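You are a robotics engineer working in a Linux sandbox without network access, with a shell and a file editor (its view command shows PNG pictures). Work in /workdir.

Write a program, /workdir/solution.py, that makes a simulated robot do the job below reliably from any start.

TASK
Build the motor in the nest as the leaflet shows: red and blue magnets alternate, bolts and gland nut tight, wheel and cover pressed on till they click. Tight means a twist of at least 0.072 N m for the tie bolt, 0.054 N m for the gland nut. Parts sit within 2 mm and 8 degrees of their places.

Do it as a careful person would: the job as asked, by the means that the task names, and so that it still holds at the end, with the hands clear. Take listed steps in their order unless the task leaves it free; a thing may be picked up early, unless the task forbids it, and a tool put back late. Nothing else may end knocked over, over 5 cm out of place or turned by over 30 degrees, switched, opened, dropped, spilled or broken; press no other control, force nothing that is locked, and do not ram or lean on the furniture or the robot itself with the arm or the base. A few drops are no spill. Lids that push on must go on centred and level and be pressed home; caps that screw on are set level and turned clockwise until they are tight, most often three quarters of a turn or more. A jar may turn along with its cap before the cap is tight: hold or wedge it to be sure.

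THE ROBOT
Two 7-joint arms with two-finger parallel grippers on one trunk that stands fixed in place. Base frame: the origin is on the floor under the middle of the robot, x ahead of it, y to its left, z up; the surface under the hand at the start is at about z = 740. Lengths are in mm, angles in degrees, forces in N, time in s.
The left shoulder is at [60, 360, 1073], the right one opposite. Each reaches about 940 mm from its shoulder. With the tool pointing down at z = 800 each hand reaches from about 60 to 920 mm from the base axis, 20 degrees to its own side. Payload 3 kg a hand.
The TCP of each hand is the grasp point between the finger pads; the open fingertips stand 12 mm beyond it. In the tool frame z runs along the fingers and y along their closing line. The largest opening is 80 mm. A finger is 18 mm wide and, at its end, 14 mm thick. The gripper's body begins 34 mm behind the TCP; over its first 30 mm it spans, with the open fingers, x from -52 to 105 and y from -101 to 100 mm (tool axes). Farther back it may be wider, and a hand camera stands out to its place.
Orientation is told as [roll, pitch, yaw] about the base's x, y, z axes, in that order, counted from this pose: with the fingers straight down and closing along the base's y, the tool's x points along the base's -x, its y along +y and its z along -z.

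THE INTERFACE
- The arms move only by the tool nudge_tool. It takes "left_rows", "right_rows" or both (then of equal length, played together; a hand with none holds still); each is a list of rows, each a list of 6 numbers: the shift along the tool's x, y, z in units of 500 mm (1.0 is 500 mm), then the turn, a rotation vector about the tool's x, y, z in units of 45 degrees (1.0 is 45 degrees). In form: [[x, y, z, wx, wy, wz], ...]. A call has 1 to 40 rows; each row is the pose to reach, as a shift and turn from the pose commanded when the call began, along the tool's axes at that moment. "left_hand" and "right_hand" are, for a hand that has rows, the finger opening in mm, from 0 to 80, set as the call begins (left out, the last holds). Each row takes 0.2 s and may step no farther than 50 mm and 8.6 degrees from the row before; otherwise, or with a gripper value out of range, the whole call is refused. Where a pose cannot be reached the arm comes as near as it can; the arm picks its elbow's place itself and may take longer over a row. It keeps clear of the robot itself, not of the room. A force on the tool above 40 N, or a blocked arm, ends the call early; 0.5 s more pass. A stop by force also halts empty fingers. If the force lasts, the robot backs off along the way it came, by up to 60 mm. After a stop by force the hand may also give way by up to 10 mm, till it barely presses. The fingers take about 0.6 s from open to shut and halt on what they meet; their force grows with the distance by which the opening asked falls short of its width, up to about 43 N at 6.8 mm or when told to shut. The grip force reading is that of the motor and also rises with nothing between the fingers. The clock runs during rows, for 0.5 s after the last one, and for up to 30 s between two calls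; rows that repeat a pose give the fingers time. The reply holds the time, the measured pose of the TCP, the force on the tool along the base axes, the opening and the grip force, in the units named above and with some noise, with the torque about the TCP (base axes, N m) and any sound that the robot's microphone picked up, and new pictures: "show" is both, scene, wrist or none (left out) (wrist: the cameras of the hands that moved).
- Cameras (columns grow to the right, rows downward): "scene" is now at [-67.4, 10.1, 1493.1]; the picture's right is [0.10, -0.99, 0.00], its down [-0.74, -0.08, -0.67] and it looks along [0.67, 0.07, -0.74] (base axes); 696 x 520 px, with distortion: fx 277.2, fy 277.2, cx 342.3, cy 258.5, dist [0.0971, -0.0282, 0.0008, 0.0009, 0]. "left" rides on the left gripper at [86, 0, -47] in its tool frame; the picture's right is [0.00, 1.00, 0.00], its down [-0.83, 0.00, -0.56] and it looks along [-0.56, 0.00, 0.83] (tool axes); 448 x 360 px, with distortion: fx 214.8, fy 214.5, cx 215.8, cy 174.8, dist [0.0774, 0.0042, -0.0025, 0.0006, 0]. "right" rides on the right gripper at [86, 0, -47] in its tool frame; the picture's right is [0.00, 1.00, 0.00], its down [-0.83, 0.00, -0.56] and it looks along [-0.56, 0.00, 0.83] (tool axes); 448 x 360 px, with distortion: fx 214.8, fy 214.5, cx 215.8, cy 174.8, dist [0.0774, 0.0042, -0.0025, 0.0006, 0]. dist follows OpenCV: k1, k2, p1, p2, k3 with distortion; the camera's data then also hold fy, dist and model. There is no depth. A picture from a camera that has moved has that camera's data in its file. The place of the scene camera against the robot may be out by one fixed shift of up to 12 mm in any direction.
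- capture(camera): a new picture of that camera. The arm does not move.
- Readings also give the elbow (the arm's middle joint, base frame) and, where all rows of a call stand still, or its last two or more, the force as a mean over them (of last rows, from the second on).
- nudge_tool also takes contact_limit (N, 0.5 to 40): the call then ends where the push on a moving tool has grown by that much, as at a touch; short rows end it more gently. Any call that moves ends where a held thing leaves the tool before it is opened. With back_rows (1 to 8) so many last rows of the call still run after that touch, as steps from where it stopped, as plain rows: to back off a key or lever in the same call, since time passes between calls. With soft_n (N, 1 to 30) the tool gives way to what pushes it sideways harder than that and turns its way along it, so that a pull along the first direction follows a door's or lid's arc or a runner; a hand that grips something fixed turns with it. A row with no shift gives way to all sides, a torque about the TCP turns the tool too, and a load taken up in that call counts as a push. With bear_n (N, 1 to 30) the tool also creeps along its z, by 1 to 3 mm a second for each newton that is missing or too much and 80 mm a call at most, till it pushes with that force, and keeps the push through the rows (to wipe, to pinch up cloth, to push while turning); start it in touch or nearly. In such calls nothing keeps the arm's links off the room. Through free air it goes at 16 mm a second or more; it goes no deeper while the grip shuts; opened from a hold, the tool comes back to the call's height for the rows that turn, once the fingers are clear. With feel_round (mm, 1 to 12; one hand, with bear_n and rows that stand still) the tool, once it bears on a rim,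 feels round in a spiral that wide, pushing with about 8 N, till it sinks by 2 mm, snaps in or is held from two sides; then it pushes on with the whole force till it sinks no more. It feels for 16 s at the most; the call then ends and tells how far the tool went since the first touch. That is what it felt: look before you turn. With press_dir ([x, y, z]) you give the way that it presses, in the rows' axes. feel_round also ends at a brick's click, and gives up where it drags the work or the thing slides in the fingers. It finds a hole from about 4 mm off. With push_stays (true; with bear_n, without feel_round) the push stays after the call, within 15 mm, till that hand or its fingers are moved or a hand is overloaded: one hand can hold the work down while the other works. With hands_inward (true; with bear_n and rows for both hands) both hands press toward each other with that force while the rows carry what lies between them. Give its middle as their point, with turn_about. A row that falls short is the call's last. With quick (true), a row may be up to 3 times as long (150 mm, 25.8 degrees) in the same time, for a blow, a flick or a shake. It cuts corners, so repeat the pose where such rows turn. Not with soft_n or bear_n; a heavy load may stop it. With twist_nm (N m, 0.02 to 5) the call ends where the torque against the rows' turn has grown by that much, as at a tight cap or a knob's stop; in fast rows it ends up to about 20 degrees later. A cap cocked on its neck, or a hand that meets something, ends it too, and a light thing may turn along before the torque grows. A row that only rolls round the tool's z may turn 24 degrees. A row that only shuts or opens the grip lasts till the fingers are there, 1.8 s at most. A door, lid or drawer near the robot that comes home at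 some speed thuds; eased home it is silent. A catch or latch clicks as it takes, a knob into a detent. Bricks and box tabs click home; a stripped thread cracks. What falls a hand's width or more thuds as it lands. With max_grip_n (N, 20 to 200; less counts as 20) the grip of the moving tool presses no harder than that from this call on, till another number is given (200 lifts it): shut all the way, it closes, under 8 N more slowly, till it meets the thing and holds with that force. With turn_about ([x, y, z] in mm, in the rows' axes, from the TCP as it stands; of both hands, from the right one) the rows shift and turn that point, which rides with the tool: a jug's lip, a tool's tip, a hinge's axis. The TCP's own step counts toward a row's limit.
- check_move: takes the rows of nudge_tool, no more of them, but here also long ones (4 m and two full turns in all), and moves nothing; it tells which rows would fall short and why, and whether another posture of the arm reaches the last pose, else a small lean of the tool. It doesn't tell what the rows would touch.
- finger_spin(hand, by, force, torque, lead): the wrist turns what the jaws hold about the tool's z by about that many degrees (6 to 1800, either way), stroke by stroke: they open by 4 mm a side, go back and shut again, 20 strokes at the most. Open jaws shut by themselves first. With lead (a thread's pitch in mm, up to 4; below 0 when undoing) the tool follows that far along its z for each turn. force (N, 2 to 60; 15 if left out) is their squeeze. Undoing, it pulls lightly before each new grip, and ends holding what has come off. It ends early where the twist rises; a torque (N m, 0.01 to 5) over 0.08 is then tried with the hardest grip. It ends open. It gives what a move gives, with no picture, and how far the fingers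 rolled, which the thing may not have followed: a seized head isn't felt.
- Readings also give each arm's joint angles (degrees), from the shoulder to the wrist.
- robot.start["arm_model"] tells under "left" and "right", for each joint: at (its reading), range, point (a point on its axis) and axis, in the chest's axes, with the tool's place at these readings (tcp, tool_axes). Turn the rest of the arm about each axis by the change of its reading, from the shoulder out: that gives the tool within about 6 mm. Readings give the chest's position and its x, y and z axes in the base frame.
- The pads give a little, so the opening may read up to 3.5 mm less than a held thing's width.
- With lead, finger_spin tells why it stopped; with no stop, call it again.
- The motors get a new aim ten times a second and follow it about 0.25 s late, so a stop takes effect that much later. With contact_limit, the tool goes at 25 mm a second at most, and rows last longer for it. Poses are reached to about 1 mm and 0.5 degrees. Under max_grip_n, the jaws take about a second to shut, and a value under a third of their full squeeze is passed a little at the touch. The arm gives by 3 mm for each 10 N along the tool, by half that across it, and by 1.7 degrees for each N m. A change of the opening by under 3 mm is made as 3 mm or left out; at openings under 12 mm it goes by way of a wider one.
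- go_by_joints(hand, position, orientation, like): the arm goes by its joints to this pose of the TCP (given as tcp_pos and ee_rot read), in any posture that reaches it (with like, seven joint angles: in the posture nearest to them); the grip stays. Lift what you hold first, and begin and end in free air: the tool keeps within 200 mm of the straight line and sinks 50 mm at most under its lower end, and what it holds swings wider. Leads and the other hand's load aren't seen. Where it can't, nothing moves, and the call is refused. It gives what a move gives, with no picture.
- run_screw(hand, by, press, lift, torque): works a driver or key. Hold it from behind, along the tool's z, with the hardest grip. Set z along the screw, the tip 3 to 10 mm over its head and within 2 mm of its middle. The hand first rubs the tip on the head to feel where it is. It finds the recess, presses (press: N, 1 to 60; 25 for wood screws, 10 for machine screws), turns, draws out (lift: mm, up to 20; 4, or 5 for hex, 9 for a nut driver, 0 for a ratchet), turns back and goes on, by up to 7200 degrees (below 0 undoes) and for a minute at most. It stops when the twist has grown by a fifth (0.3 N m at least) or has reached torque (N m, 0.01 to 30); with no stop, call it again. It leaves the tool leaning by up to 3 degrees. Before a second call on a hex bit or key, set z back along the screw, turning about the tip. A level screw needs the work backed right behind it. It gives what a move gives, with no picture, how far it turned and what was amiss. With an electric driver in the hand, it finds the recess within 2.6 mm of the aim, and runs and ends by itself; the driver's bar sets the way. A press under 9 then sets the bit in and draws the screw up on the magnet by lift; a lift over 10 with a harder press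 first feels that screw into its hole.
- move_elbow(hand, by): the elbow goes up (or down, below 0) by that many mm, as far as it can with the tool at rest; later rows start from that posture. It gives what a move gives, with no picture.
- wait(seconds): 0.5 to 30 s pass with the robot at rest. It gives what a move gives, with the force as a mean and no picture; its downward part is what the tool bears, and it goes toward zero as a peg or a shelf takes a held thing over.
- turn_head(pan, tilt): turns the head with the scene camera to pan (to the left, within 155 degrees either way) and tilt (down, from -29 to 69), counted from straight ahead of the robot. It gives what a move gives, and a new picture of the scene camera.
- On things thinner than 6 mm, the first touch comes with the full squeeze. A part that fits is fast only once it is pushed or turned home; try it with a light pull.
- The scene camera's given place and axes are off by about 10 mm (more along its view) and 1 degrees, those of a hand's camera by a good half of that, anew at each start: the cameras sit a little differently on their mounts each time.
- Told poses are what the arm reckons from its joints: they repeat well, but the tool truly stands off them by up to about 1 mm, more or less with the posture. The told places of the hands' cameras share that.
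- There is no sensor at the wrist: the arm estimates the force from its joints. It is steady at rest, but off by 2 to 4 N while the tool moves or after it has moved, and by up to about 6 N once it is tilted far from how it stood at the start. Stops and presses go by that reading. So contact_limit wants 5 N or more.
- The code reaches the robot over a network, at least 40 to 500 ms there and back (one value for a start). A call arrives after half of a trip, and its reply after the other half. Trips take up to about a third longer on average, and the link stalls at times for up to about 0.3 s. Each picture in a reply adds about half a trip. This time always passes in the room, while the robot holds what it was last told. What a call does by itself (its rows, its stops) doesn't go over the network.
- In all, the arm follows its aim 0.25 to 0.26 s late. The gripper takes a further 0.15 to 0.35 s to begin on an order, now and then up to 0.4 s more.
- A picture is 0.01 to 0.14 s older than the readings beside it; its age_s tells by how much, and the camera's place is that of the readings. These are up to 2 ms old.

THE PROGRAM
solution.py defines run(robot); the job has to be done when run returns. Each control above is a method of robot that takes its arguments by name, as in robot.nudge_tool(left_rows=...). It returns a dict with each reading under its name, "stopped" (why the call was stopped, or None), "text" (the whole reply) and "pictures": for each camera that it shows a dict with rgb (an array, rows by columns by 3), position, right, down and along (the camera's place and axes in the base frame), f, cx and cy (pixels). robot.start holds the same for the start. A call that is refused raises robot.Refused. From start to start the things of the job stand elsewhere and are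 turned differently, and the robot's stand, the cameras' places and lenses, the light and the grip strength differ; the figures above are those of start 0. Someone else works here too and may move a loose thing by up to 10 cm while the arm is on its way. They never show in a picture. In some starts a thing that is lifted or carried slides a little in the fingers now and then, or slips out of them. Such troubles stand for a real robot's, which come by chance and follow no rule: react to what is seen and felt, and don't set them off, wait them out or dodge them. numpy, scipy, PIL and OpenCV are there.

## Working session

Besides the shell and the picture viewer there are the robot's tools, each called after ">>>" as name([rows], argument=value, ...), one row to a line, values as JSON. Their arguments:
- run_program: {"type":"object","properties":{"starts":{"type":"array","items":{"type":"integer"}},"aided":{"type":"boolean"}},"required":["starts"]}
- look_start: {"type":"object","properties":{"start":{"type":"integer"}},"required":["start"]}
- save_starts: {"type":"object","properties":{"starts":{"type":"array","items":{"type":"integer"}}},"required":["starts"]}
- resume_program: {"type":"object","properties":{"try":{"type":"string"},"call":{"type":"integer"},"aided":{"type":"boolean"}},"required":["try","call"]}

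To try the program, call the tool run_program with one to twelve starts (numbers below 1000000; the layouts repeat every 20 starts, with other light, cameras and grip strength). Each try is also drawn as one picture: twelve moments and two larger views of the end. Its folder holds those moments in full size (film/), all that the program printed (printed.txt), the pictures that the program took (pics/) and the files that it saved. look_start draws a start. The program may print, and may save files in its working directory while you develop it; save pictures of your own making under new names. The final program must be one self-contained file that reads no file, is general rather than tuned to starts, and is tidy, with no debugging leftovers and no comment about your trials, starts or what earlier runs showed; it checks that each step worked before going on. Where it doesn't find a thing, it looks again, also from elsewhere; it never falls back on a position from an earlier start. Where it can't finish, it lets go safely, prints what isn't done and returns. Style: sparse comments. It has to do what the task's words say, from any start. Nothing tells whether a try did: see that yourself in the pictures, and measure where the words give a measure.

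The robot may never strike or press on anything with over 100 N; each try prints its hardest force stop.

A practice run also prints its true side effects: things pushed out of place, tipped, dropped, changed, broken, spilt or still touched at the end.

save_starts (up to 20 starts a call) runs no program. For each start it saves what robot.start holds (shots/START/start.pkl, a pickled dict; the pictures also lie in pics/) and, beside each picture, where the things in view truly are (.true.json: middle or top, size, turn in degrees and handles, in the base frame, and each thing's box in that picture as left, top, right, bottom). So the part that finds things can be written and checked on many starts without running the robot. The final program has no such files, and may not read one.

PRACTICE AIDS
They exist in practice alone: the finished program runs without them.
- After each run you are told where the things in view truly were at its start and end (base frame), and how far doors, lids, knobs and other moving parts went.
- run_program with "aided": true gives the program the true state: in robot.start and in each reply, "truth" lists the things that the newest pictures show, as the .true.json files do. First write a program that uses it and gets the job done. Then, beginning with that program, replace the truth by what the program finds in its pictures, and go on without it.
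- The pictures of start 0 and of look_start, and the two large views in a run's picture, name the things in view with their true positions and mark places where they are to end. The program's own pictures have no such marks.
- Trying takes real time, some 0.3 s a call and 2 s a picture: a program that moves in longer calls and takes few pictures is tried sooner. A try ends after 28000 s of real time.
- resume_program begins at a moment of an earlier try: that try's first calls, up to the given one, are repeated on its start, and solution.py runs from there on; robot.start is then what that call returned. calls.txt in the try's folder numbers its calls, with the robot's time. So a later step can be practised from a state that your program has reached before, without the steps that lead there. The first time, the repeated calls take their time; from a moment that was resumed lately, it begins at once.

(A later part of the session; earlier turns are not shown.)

View /workdir/runs/031_start18/film.png

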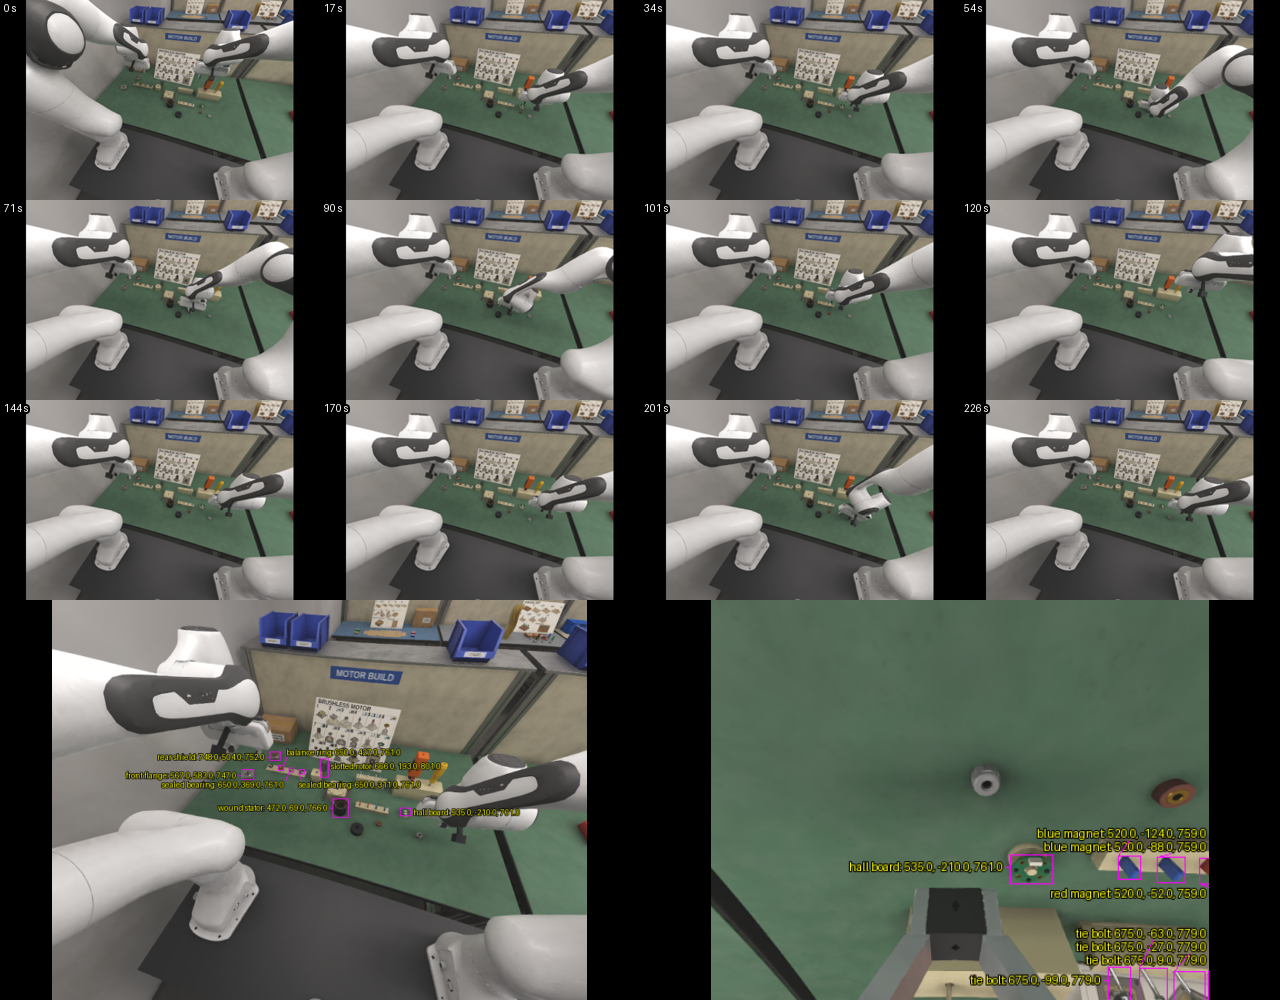

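```bash
cd /workdir/dev; wc -l v*.py; cat v1_geom.py v2_parts.py
```

```text
   453 v1_geom.py
   119 v2_parts.py
   265 v3_arm.py
   151 v4_bench.py
   339 v5_sight.py
   199 v6_plans.py
   181 v7_hands.py
   250 v8_job.py
  1957 total
"""Builds the brushless motor in its nest, following the leaflet's steps."""
import functools
import itertools

import cv2
import numpy as np
from scipy import ndimage
from scipy.optimize import least_squares, linear_sum_assignment
from scipy.spatial.transform import Rotation


# ---------------------------------------------------------------- poses

def pose(x=0.0, y=0.0, z=0.0, yaw=0.0, roll=0.0, pitch=0.0):
    T = np.eye(4)
    T[:3, :3] = Rotation.from_euler("xyz", [roll, pitch, yaw], degrees=True).as_matrix()
    T[:3, 3] = x, y, z
    return T


def twist(v):
    """Pose from a shift and a rotation vector in degrees."""
    T = np.eye(4)
    T[:3, :3] = Rotation.from_rotvec(v[3:6], degrees=True).as_matrix()
    T[:3, 3] = v[:3]
    return T


def untwist(T):
    return np.r_[T[:3, 3], Rotation.from_matrix(T[:3, :3]).as_rotvec(degrees=True)]


def inv(T):
    out = np.eye(4)
    out[:3, :3] = T[:3, :3].T
    out[:3, 3] = -T[:3, :3].T @ T[:3, 3]
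    return out


def apply(T, points):
    return np.asarray(points, float) @ T[:3, :3].T + T[:3, 3]


def shifted(T, x=0.0, y=0.0, z=0.0):
    out = T.copy()
    out[:3, 3] += x, y, z
    return out


def wrap(angle, period=360.0):
    return (angle + period / 2) % period - period / 2


def unit(v):
    return v / (np.linalg.norm(v, axis=-1, keepdims=True) + 1e-9)


def spread(poses, points):
    """The points as each of the poses carries them."""
    poses = np.asarray(poses)
    return points @ poses[:, :3, :3].transpose(0, 2, 1) + poses[:, None, :3, 3]


def about(point, turn):
    """A turn (rotation vector, degrees) about a point."""
    return twist(np.r_[point, turn]) @ pose(*-np.asarray(point))


def yaw_of(T):
    return np.degrees(np.arctan2(T[..., 1, 0] - T[..., 0, 1], T[..., 0, 0] + T[..., 1, 1]))


def tilt_of(T):
    return np.degrees(np.arccos(np.clip(T[..., 2, 2], -1, 1)))


def apart(A, B):
    return float(np.hypot(*(A[:2, 3] - B[:2, 3])))


DOWN = np.diag([-1.0, 1.0, -1.0, 1.0])
UP = np.array([0.0, 0.0, 1.0])


# ---------------------------------------------------------------- shapes

class Disc:
    def __init__(self, r, x=0.0, y=0.0):
        self.r, self.c = r, np.array([x, y], float)
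        a = np.arange(20) * np.pi / 10
        self.p = self.c + r * np.c_[np.cos(a), np.sin(a)]

    def outside(self, q):
        return np.hypot(q[..., 0] - self.c[0], q[..., 1] - self.c[1]) - self.r

    def rim(self, step):
        n = 4 * max(3, int(np.pi * self.r / step / 2))
        a = (np.arange(n) + 0.5) * 2 * np.pi / n
        out = np.c_[np.cos(a), np.sin(a)]
        return self.c + self.r * out, out

    def sides(self, eye):
        d = eye[:2] - self.c
        if np.hypot(*d) < 1.2 * self.r:
            return np.zeros((0, 2)), np.zeros((0, 2))
        a = np.arctan2(d[1], d[0]) + np.arccos(self.r / np.hypot(*d)) * np.array([-1, 1])
        out = np.c_[np.cos(a), np.sin(a)]
        return self.c + self.r * out, out


class Poly:
    """Convex outline, corners given anticlockwise."""

    def __init__(self, corners):
        self.p = np.array(corners, float)
        self.d = np.roll(self.p, -1, 0) - self.p
        self.n = np.c_[self.d[:, 1], -self.d[:, 0]] / np.linalg.norm(self.d, axis=1)[:, None]
        self.h = (self.n * self.p).sum(1)
        self.c = self.p.mean(0)
        self.r = np.linalg.norm(self.p - self.c, axis=1).max()

    def outside(self, q):
        return (q[..., :2] @ self.n.T - self.h).max(-1)

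    def rim(self, step):
        points, out = [], []
        for p, d, n in zip(self.p, self.d, self.n):
            length = np.hypot(*d)
            k = max(1, int((length - 1.5) / step))
            along = 0.5 + (np.arange(k) - (k - 1) / 2) * step / length
            points.append(p + along[:, None] * d)
            out.append(np.tile(n, (k, 1)))
        return np.vstack(points), np.vstack(out)

    def sides(self, eye):
        front = self.n @ eye[:2] > self.h
        edge = front != np.roll(front, 1)
        out = self.n + np.roll(self.n, 1, 0)
        return self.p[edge], (out / np.linalg.norm(out, axis=1)[:, None])[edge]


def box(a, b, x=0.0, y=0.0, cut=0.0):
    """Rectangle of half sizes a, b, its corners cut by that much."""
    if not cut:
        return Poly([(x + a, y - b), (x + a, y + b), (x - a, y + b), (x - a, y - b)])
    quarter = [(a, b - cut), (a - cut, b)]
    half = quarter + [(-u, v) for u, v in quarter[::-1]]
    return Poly(np.array(half + [(-u, -v) for u, v in half]) + (x, y))


def rounded(a, r):
    """Square of half size a with corners of that radius."""
    angles = np.radians([quarter + t for quarter in range(0, 360, 90) for t in (0, 30, 60, 90)])
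    return Poly((a - r) * np.repeat(corners(1), 4, 0) + r * np.c_[np.cos(angles), np.sin(angles)])


def corners(d):
    return [(d, d), (-d, d), (-d, -d), (d, -d)]


def hull(points):
    return Poly(cv2.convexHull(np.round(points[:, :2], 1).astype(np.float32))[:, 0])


class Slab:
    """An upright prism. show: its edges worth matching (top, sides, bottom, holes' rims above and under)."""

    def __init__(self, outline, z0, z1, show="", holes=()):
        self.outline, self.z0, self.z1, self.show = outline, z0, z1, show
        self.holes = [h if isinstance(h, tuple) else (h, z0 - 1, z1 + 1) for h in holes]
        self.points = np.array([(x, y, z) for z in (z0, z1) for x, y in outline.p])

    def distance(self, q):
        return np.maximum(self.outline.outside(q), np.maximum(self.z0 - q[..., 2], q[..., 2] - self.z1))

    def hides(self, points, eye, grow):
        ray = eye - points + 1e-6
        offset, flat = points[:, :2] - self.outline.c, (ray[:, :2] ** 2).sum(1)
        middle = -(offset * ray[:, :2]).sum(1) / flat
        half = np.sqrt(np.maximum(middle ** 2 - ((offset ** 2).sum(1) - (self.outline.r + grow) ** 2) / flat, 0))
        levels = (np.array([self.z0 + 0.1, self.z1 - 0.1]) - points[:, 2:]) / ray[:, 2:]
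        near = np.maximum(np.maximum(levels.min(1), middle - half), 0.003)
        far = np.minimum(np.minimum(levels.max(1), middle + half), 1.0)
        hidden = far > near
        if hidden.any():
            t = near[hidden, None] + (far - near)[hidden, None] * np.linspace(0.01, 0.99, 11)
            q = points[hidden, None] + t[..., None] * ray[hidden, None]
            inside = self.outline.outside(q) < grow
            for hole, low, high in self.holes:
                inside &= ~((hole.outside(q) < -grow) & (q[..., 2] >= low) & (q[..., 2] <= high))
            hidden[hidden] = inside.any(1)
        return hidden


class Shape:
    """A thing made of slabs, with further marks (outline, z) on its faces."""

    def __init__(self, *slabs, marks=(), step=1.2):
        self.slabs, self.step = slabs, step
        rims = list(marks)
        for s in slabs:
            rims += [(s.outline, z) for key, z in (("t", s.z1), ("b", s.z0)) if key in s.show]
            rims += [(h[0], z) for key, z in (("h", s.z1), ("u", s.z0)) if key in s.show for h in s.holes
                     if h[1] < z < h[2]]
        self.rims = []
        for outline, z in rims:
            p, out = outline.rim(step)
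            zero = np.zeros(len(p))
            self.rims.append((np.c_[p, zero + z], np.c_[-out[:, 1], out[:, 0], zero], np.c_[out, zero]))
        self.points = np.vstack([s.points for s in slabs])
        self.height = self.points[:, 2].max()
        self.middle = (self.points.min(0) + self.points.max(0)) / 2
        self.radius = np.linalg.norm(self.points - self.middle, axis=1).max()

    def distance(self, q):
        return np.min([s.distance(q) for s in self.slabs], 0)

    @functools.lru_cache(None)
    def skin(self, step):
        """Points on the surface, about that far apart."""
        points = []
        for s in self.slabs:
            rim = s.outline.rim(step)[0]
            rim = np.vstack([rim, s.outline.p]) if isinstance(s.outline, Poly) else rim
            face = lattice(s.outline.r, step)[:, :2] + s.outline.c
            face = face[s.outline.outside(face) < -1]
            points += [(*p, z) for z in np.linspace(s.z0, s.z1, int((s.z1 - s.z0) / step) + 2) for p in rim]
            points += [(*p, z) for z in (s.z0, s.z1) for p in face]
        points = np.array(points)
        return points[self.distance(points) > -0.5]

    def hides(self, points, eye, grow):
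        return np.any([s.hides(points, eye, grow) for s in self.slabs], 0)

    def edges(self, eye):
        """Points, tangents, outward normals and curve numbers of the edges seen from eye."""
        curves = list(self.rims)
        for s in self.slabs:
            if "s" in s.show:
                p, out = s.outline.sides(eye)
                z = np.arange(s.z0 + 1, s.z1 - 0.5, 1.5 * self.step)
                n = len(p) * len(z)
                curves.append((np.c_[np.repeat(p, len(z), 0), np.tile(z, len(p))], np.tile([0, 0, 1.0], (n, 1)),
< truncated lines 288-357 >
...               cv2.fillConvexPoly(mask, cv2.convexHull(uv), 1, shift=3)
        brush = np.ones((2 * abs(grow) + 1,) * 2, np.uint8)
        return (cv2.dilate if grow > 0 else cv2.erode)(mask, brush) > 0

    def field(self, blur):
        """Edge strength by direction, as a vector at twice the edge's angle, of length below 1."""
        if blur not in self._fields:
            soft = cv2.GaussianBlur(self.image, (0, 0), blur)
            gx, gy = (cv2.Sobel(soft, cv2.CV_32F, *d, ksize=3) / 8 for d in ((1, 0), (0, 1)))
            xx, yy, xy = (gx * gx).mean(2), (gy * gy).mean(2), (gx * gy).mean(2)
            level = (0.03 * soft.mean(2) + 1.0) / np.hypot(blur, 1.0) + 0.7 * self.noise / blur ** 2
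            self._fields[blur] = np.dstack([xx - yy, 2 * xy]) / (xx + yy + level ** 2)[..., None]
        return self._fields[blur]


def sample(image, uv):
    n = uv.size // 2
    flat = np.zeros((n // 256 + 1, 256, 2), np.float32)
    flat.reshape(-1, 2)[:n] = uv.reshape(-1, 2)
    out = cv2.remap(image, flat, None, cv2.INTER_LINEAR, borderMode=cv2.BORDER_REPLICATE)
    return out.reshape(-1, *image.shape[2:])[:n].reshape(uv.shape[:-1] + image.shape[2:])


def unhidden(points, eye, things):
    """Which points none of the things (shape, pose) hides from the eye."""
    seen = np.ones(len(points), bool)
    for shape, T in things:
        back = inv(T)
        q, e = apply(back, points), apply(back, eye)
        near = np.linalg.norm(np.cross(shape.middle - e, unit(q - e)), axis=1) < shape.radius + 1
        if near.any():
            seen[near] &= ~shape.hides(q[near], e, 0.6)
    return seen


def visible_edges(view, shape, Q, others):
    """The edges that show with the shape at Q (camera frame): points, outward normals, curves, pixels, pixel normals."""
    P, T, N, ids = shape.edges(inv(Q)[:3, 3])
    uv = view.pixels(apply(Q, P))
    d = view.pixels(apply(Q, P + 0.1 * T)) - uv
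    n = np.c_[d[:, 1], -d[:, 0]] / (np.linalg.norm(d, axis=1)[:, None] + 1e-9)
    keep = view.within(uv) & unhidden(apply(view.camera @ Q, P), view.camera[:3, 3], (*others, *view.blockers))
    return P[keep], N[keep], ids[keep], uv[keep], n[keep]


def nearest_edges(view, uv, n, window):
    """Offset along n to the best edge within the window, and a weight from its contrast."""
    steps = np.arange(-window - 1.5, window + 1.51, 0.5)
    t = np.c_[-n[:, 1], n[:, 0]]
    line = uv[:, None] + steps[None, :, None] * n[:, None]
    profile = sum(sample(view.image, line + k * t[:, None]) for k in (-1.2, -0.4, 0.4, 1.2)) / 4
    slope = (profile[:, 4:] + 2 * profile[:, 3:-1] - 2 * profile[:, 1:-3] - profile[:, :-4]) / 4
    g = np.sqrt((slope ** 2).mean(2))
    at = steps[3:-3]
    mid = g[:, 1:-1]
    peaks = np.where((mid >= g[:, :-2]) & (mid >= g[:, 2:]), mid, 0)
    k = (np.sqrt(peaks) * np.exp(-0.5 * (at / (0.7 * window)) ** 2)).argmax(1)
    i = np.arange(len(k))
    a, b, c = g[i, k], g[i, k + 1], g[i, k + 2]
    offset = at[k] + 0.25 * (a - c) / np.minimum(a - 2 * b + c, -1e-6)
    level = 0.035 * profile.mean((1, 2)) + 0.8 * view.noise + 0.5
    strength = peaks[i, k] ** 2
    return np.clip(offset, -window - 1, window + 1), strength / (strength + level ** 2)


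class Fit:
    def __init__(self, x, score, count):
        self.x, self.score, self.count, self.pose = x, score, count, None


def refine(views, shape, place, x0, sigma, others=(), windows=(4, 3, 2, 1.5, 1.5), start=None, slack=0.3):
    """Fits the numbers x, where place(x, view) is the shape's pose in the camera's frame, to the pictures' edges.

    x0 and sigma are the prior; each curve may also grow or shrink by about slack mm."""
    x0, sigma = np.array(x0, float), np.array(sigma, float)
    x = x0.copy() if start is None else np.array(start, float)
    m, curves = len(x), len(shape.rims) + len(shape.slabs)
    grown = np.zeros(curves)
    prior = np.r_[1 / sigma ** 2, np.full(curves, 1 / slack ** 2)]
    for window in windows:
        rows = []
        for view in views:
            Q = place(x, view)
            P, N, ids, _, n = visible_edges(view, shape, Q, others)
            if len(P) < 4:
                continue
            P = P + N * grown[ids, None]
            uv = view.pixels(apply(Q, P))
            J = np.zeros((len(P), m + curves))
            for k in range(m):
                moved = view.pixels(apply(place(x + 0.01 * np.eye(m)[k], view), P))
                J[:, k] = ((moved - uv) * n).sum(1) / 0.01
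            J[np.arange(len(P)), m + ids] = ((view.pixels(apply(Q, P + 0.01 * N)) - uv) * n).sum(1) / 0.01
            rows.append((J, *nearest_edges(view, uv, n, window)))
        if not rows:
            return Fit(x, 0.0, 0)
        J, r, w = (np.concatenate(c) for c in zip(*rows))
        step = np.zeros(m + curves)
        for scale in (0.6, 0.4, 0.3):
            weight = w / (1 + ((r - J @ step) / (scale * window)) ** 2) ** 2
            H = J.T @ (J * weight[:, None]) + np.diag(prior)
            step = np.linalg.solve(H, J.T @ (weight * r) - prior * np.r_[x - x0, grown])
        x, grown = x + step[:m], grown + step[m:]
    score = float(np.mean(w * np.exp(-0.5 * ((r - J @ step) / 0.7) ** 2)))
    return Fit(x, score, len(r))


def lattice(span, step, heights=(0.0,)):
    g = np.arange(-int(span / step), int(span / step) + 1) * step
    return np.array([(x, y, z) for x in g for y in g for z in heights], float)


def scan(views, shape, poses, shifts, others=(), blur=1.2, most=140):
    """For each pose the shift at which the shape's edges match the pictures best: [(score, pose)], best first."""
    found = []
    for T in poses:
        total, weight = 0.0, 1e-6
        for view in views:
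            back = inv(view.camera)
            P, _, _, _, n = visible_edges(view, shape, back @ T, others)
            if len(P) < 12:
                continue
            pick = np.linspace(0, len(P) - 1, min(most, len(P))).astype(int)
            uv = view.pixels(apply(back @ T, P[pick])[None] + (shifts @ back[:3, :3].T)[:, None])
            along = np.c_[n[pick, 0] ** 2 - n[pick, 1] ** 2, 2 * n[pick, 0] * n[pick, 1]]
            total = total + len(P) * ((sample(view.field(blur), uv) * along).sum(-1) * view.within(uv, 1)).mean(1)
            weight += len(P)
        found.append((float(np.max(total) / weight), shifted(T, *shifts[np.argmax(total)])))
    return sorted(found, key=lambda f: -f[0])


def settle(views, shape, T, sigma, others=(), **options):
    """The shape's pose near T as the pictures show it; sigma is the doubt in shift and turn about its middle."""
    middle = apply(T, shape.middle)

    def moved(x):
        return shifted(about(middle, x[3:]) @ T, *x[:3])

    fit = refine(views, shape, lambda x, view: inv(view.camera) @ moved(x), np.zeros(6), sigma, others, **options)
    fit.pose = moved(fit.x)
    return fit


# ---------------------------------------------------------------- the kit (mm; z = 0 is a thing's underside)

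BOLT_HOLES = corners(23.5)
SLOTS = [(11.8, 0.0), (0.0, 11.8), (-11.8, 0.0), (0.0, -11.8)]

NEST = Shape(Slab(box(61, 61), 0, 6, "t"),
             Slab(box(42.5, 42.5, cut=6), 6, 40, "ts", [(Disc(19.5), 36.2, 41), Disc(5.3)]),
             *(Slab(box(*((4.6, 6.5, s * 35, t * 20.7) if k else (6.5, 4.6, t * 20.7, s * 35))), 40, 45)
               for k in (0, 1) for s in (-1, 1) for t in (-1, 1)),
             marks=[(Disc(19.5), 40), (Disc(5.3), 36.2)], step=2.0)
FLANGE = Shape(Slab(box(30, 30, cut=3), 3, 10, "ts", [(Disc(13.2), 6, 11), Disc(7)]),
               Slab(Disc(24.7), 10, 13.5, "", [Disc(13.6)]), Slab(Disc(19), 0, 3, "", [Disc(7)]),
               marks=[(Disc(14.2), 13.5), (Disc(7.1), 6), (Disc(24), 13.7), *((Disc(2.2, *c), 10) for c in BOLT_HOLES)])
SHIELD = Shape(Slab(box(30, 30, cut=3), 0, 12.3, "ts", [Disc(6)]),
               Slab(Disc(23.9), 12.3, 16.2, "th", [Disc(21.6)]),
               *(Slab(Disc(2.6, *c), 12.3, 17) for c in corners(11.3)),
               *(Slab(Disc(1.3, *c), 17, 23.5) for c in corners(11.3)),
               marks=[(Disc(6), 12.5), *((Disc(2.55, *c), 12.3) for c in BOLT_HOLES)])
ROTOR = Shape(Slab(Disc(3.5), 0, 1.4), Slab(Disc(4.8), 1.4, 40, "sb"), Slab(Disc(6.5), 40, 45), Slab(Disc(16.4), 45, 76.5, "tsb"),
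              Slab(Disc(4.8), 76.5, 107, "ts"), Slab(Disc(2.9), 107, 114.6, "ts"), step=1.0,
              marks=[(box(6.2, 2.2, x, y) if y else box(2.2, 6.2, x, y), 76.7) for x, y in SLOTS])
STATOR = Shape(Slab(box(29.7, 29.7, cut=17), 0, 52, "tsbh", [Disc(24.8)]), Slab(Disc(24.8), 4, 44, "", [Disc(17.5)]),
               Slab(box(2, 8, -32), 30, 42), step=1.6)
BEARING = Shape(Slab(Disc(12.9), 0.3, 7.9, "tb", [Disc(5)]), marks=[(Disc(10.7), 7.9), (Disc(7.1), 7.9), (Disc(4.95), 7.9)])
RING = Shape(Slab(Disc(16), 0.3, 3, "tb"), Slab(Disc(8), 3, 7.8, "th", [Disc(4.9)]))
WASHER = Shape(Slab(Disc(12), 0, 1.4, "t", [Disc(5.3)]))
MAGNET = Shape(Slab(box(6, 2), 1.2, 28.4, "tsb"), Slab(box(5.2, 1.2), 0, 29.6, "tb"), step=0.7)
BOLT = Shape(Slab(Disc(2.15), 0.6, 66, "s"), Slab(Disc(4.4), 66, 70, "tsb"), step=0.7)
BOLT_HOLE = Shape(Slab(Disc(4), 62, 63, "h", [Disc(2.55)]), step=0.7)
BOARD = Shape(Slab(Disc(20.3), 0, 1.6, "t", [Disc(6.5)]), Slab(box(2.8, 6.2, -16), 1.6, 7.6, "t"),
              marks=[(Disc(3.1, *c), 1.6) for c in corners(11.3)])
WHEEL = Shape(Slab(Disc(12), 0, 9, "tsb"), Slab(Disc(6.5), 9, 10, "h", [Disc(3)]), step=1.0)
COVER = Shape(Slab(Disc(26.6), 0, 21.3, "tsb"), Slab(Disc(25), 21.3, 23), Slab(Disc(7.5), 23, 32, "th", [Disc(4.8)]),
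              step=1.6)
NUT = Shape(Slab(Disc(11.8), 0, 11, "sb"), Slab(Disc(11), 11, 15, "th", [Disc(3.8)]), step=1.0)
DRIVER = Shape(Slab(Disc(3), 0, 85), Slab(Disc(13), 85, 118), Slab(box(6, 3.3, -24.7), 102, 108, "t"),
               Slab(rounded(20.8, 6), 118, 217, "tsb"), Slab(box(17, 17), 113, 221), step=1.6,
               marks=[(box(5, 1), 221), (box(1, 5), 221)])

# Fixtures in the nest's frame.
TRAY = Shape(Slab(box(22, 110, 80, 298), 0, 8, "t"),
             *(Slab(Disc(r, 80, y), 8, z) for y in (211, 269, 327, 385) for r, z in ((8, 16.8), (4.4, 24))), step=4)
MAGNET_RACK = Shape(Slab(box(16, 72, -50, -170), 0, 16, "t"), step=4)
BOLT_RACK = Shape(Slab(box(14, 72, 105, -145), 0, 46, "t"), step=4)
TOOL_STAND = Shape(Slab(box(35, 95, 100, -350), 0, 70, "t"), step=4)
ROTOR_STAND = Shape(Slab(box(26, 26, 75, 125, cut=5), 0, 44, "th", [Disc(5.3, 75, 125)]), step=2)
BOARD_STAND = Shape(Slab(Disc(21, -35, -310), 0, 6), Slab(Disc(9, -35, -310), 6, 16.8))
FIXTURES = [NEST, TRAY, MAGNET_RACK, BOLT_RACK, TOOL_STAND, ROTOR_STAND, BOARD_STAND]
NEST_PLATE = Shape(NEST.slabs[0])
PROPS = Shape(Slab(Disc(4, 100, -395), 0, 100), Slab(Disc(17, 100, -395), 90, 198), Slab(box(100, 130, 395, 450), 0, 110), step=50)
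WALLS = Shape(Slab(box(900, 50, 0, 705), 0, 900), Slab(box(50, 900, 525, 0), 0, 900), step=50)
LEAFLET = Shape(*(Slab(box(85 - 6.25 * k, 107, 82 + 6.25 * k, y), 0, 19.2 * (k + 1)) for k in range(13) for y in (-107, 107)),
                step=50)


class Hold:
    """Where the jaws can pinch a part: the width there, a point on its axis, how far the TCP stays short of that point,
    the turns of the jaws that suit (None: any) and how far they may sit off the middle. With placing, the part can go
    into the motor from this hold."""

    def __init__(self, width, z, short=0.0, jaws=None, aside=0.0, placing=False, girth=0.0):
        self.width, self.z, self.short, self.jaws, self.aside, self.placing = width, z, short, jaws, aside, placing
        self.girth = max(girth, width)


class Part:
    """seat and home are poses in the nest's frame; the part looks the same after each period of turn (0: round) and,
    with flips, upside down. Over its seat it meets the motor at the height entry and may be let go below the height
    loose. It is aimed at the part named onto. plug: the middle of its white connector, and its period without that.
    press: the opening with which the fingertips can press it down."""

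    def __init__(self, name, shape, seat, entry, loose, holds, period=0, flips=False, home=None, onto=None, plug=None,
                 press=None):
        self.name, self.shape, self.seat, self.entry, self.loose, self.holds = name, shape, seat, entry, loose, holds
        self.period, self.flips, self.home, self.onto, self.plug, self.press = period, flips, home, onto, plug, press
        self.flip, self.slender = pose(z=shape.height, roll=180), shape.height > 2 * holds[0].width
        self.pose, self.lost, self.oriented, self.fitted, self.fast, self.colour = None, False, True, False, False, 0

    @property
    def middle(self):
        return apply(self.pose, self.shape.middle)


def kit():
    square, eight, wide, flat = (0, 90, 180, 270), range(0, 360, 45), (90, 270), (0, 180)

    def top(*numbers):
        return Hold(*numbers, placing=True)

    def bearing(name, z, entry, loose, short, y, onto):
        return Part(name, BEARING, pose(z=z), entry, loose, [top(25.6, 5.5, short)], 0, True, pose(80, y, 17), onto,
                    press=13 if onto else 0)

    parts = [
        Part("flange", FLANGE, pose(z=37), 6, 4.5, [top(60, 7, 7, square, 20)], 90),
        bearing("front bearing", 44, 7, 6.2, 9, 211, None),
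        Part("rotor", ROTOR, pose(z=12), 40, 5, [top(9.6, 94), Hold(32.8, 56), Hold(9.6, 28)], 90),
        *(Part(f"magnet {i + 1}", MAGNET, None, 30, 18, [top(12, 27, 0, wide), Hold(12, 1, 0, wide), Hold(4, 1, 0, flat)],
               180, True, pose(-50, -116 - 36 * i, 4), "rotor") for i in range(4)),
        Part("balance ring", RING, pose(z=88.5), 38.5, 15, [top(32, 2, 5.5), top(16, 6, 9.8)], home=pose(80, 327, 17),
             onto="rotor", press=13),
        Part("stator", STATOR, pose(z=47.5), 80, 3, [top(59.4, 49, 2, eight), Hold(59.4, 8, 6, eight)], 360,
             plug=((-32, 0, 39), 45)),
        bearing("rear bearing", 97, 30, 12, 6, 269, "rotor"),
        Part("washer", WASHER, pose(z=105), 22, 10, [top(24, 1.2, 6)], 0, True, pose(80, 385, 17), "rotor", press=13),
        Part("shield", SHIELD, pose(z=97.5), 30, 3, [top(60, 9, 6, square, 20)], 90),
        *(Part(f"bolt {i + 1}", BOLT, pose(*c, 47), 63, 24, [Hold(4.4, 55.5, placing=True, girth=8.8), Hold(4.4, 34), Hold(4.4, 12)],
               home=pose(105, -91 - 36 * i, 4), onto="shield") for i, c in enumerate(BOLT_HOLES)),
        Part("driver", DRIVER, pose(100, -306, 5), 65, 2, [top(42, 199, 0, square), Hold(42, 135, 0, square)], 360,
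             home=pose(100, -306, 5)),
        Part("hall board", BOARD, pose(z=114.5), 12.5, 5, [top(40.6, 1.2, 7.5)], 360, home=pose(-35, -310, 17), onto="shield",
             plug=((-16, 0, 5), 90)),
        Part("wheel", WHEEL, pose(z=119), 8, 4.5, [top(24, 6.5, 6.5)], flips=True, onto="rotor", press=0),
        Part("cover", COVER, pose(z=110), 20, 3.2, [top(53.2, 17, 2)], onto="shield", press=0),
        Part("gland nut", NUT, pose(z=137), 6, 4.6, [top(23.6, 10, 4)], onto="cover"),
    ]
    return {p.name: p for p in parts}
```

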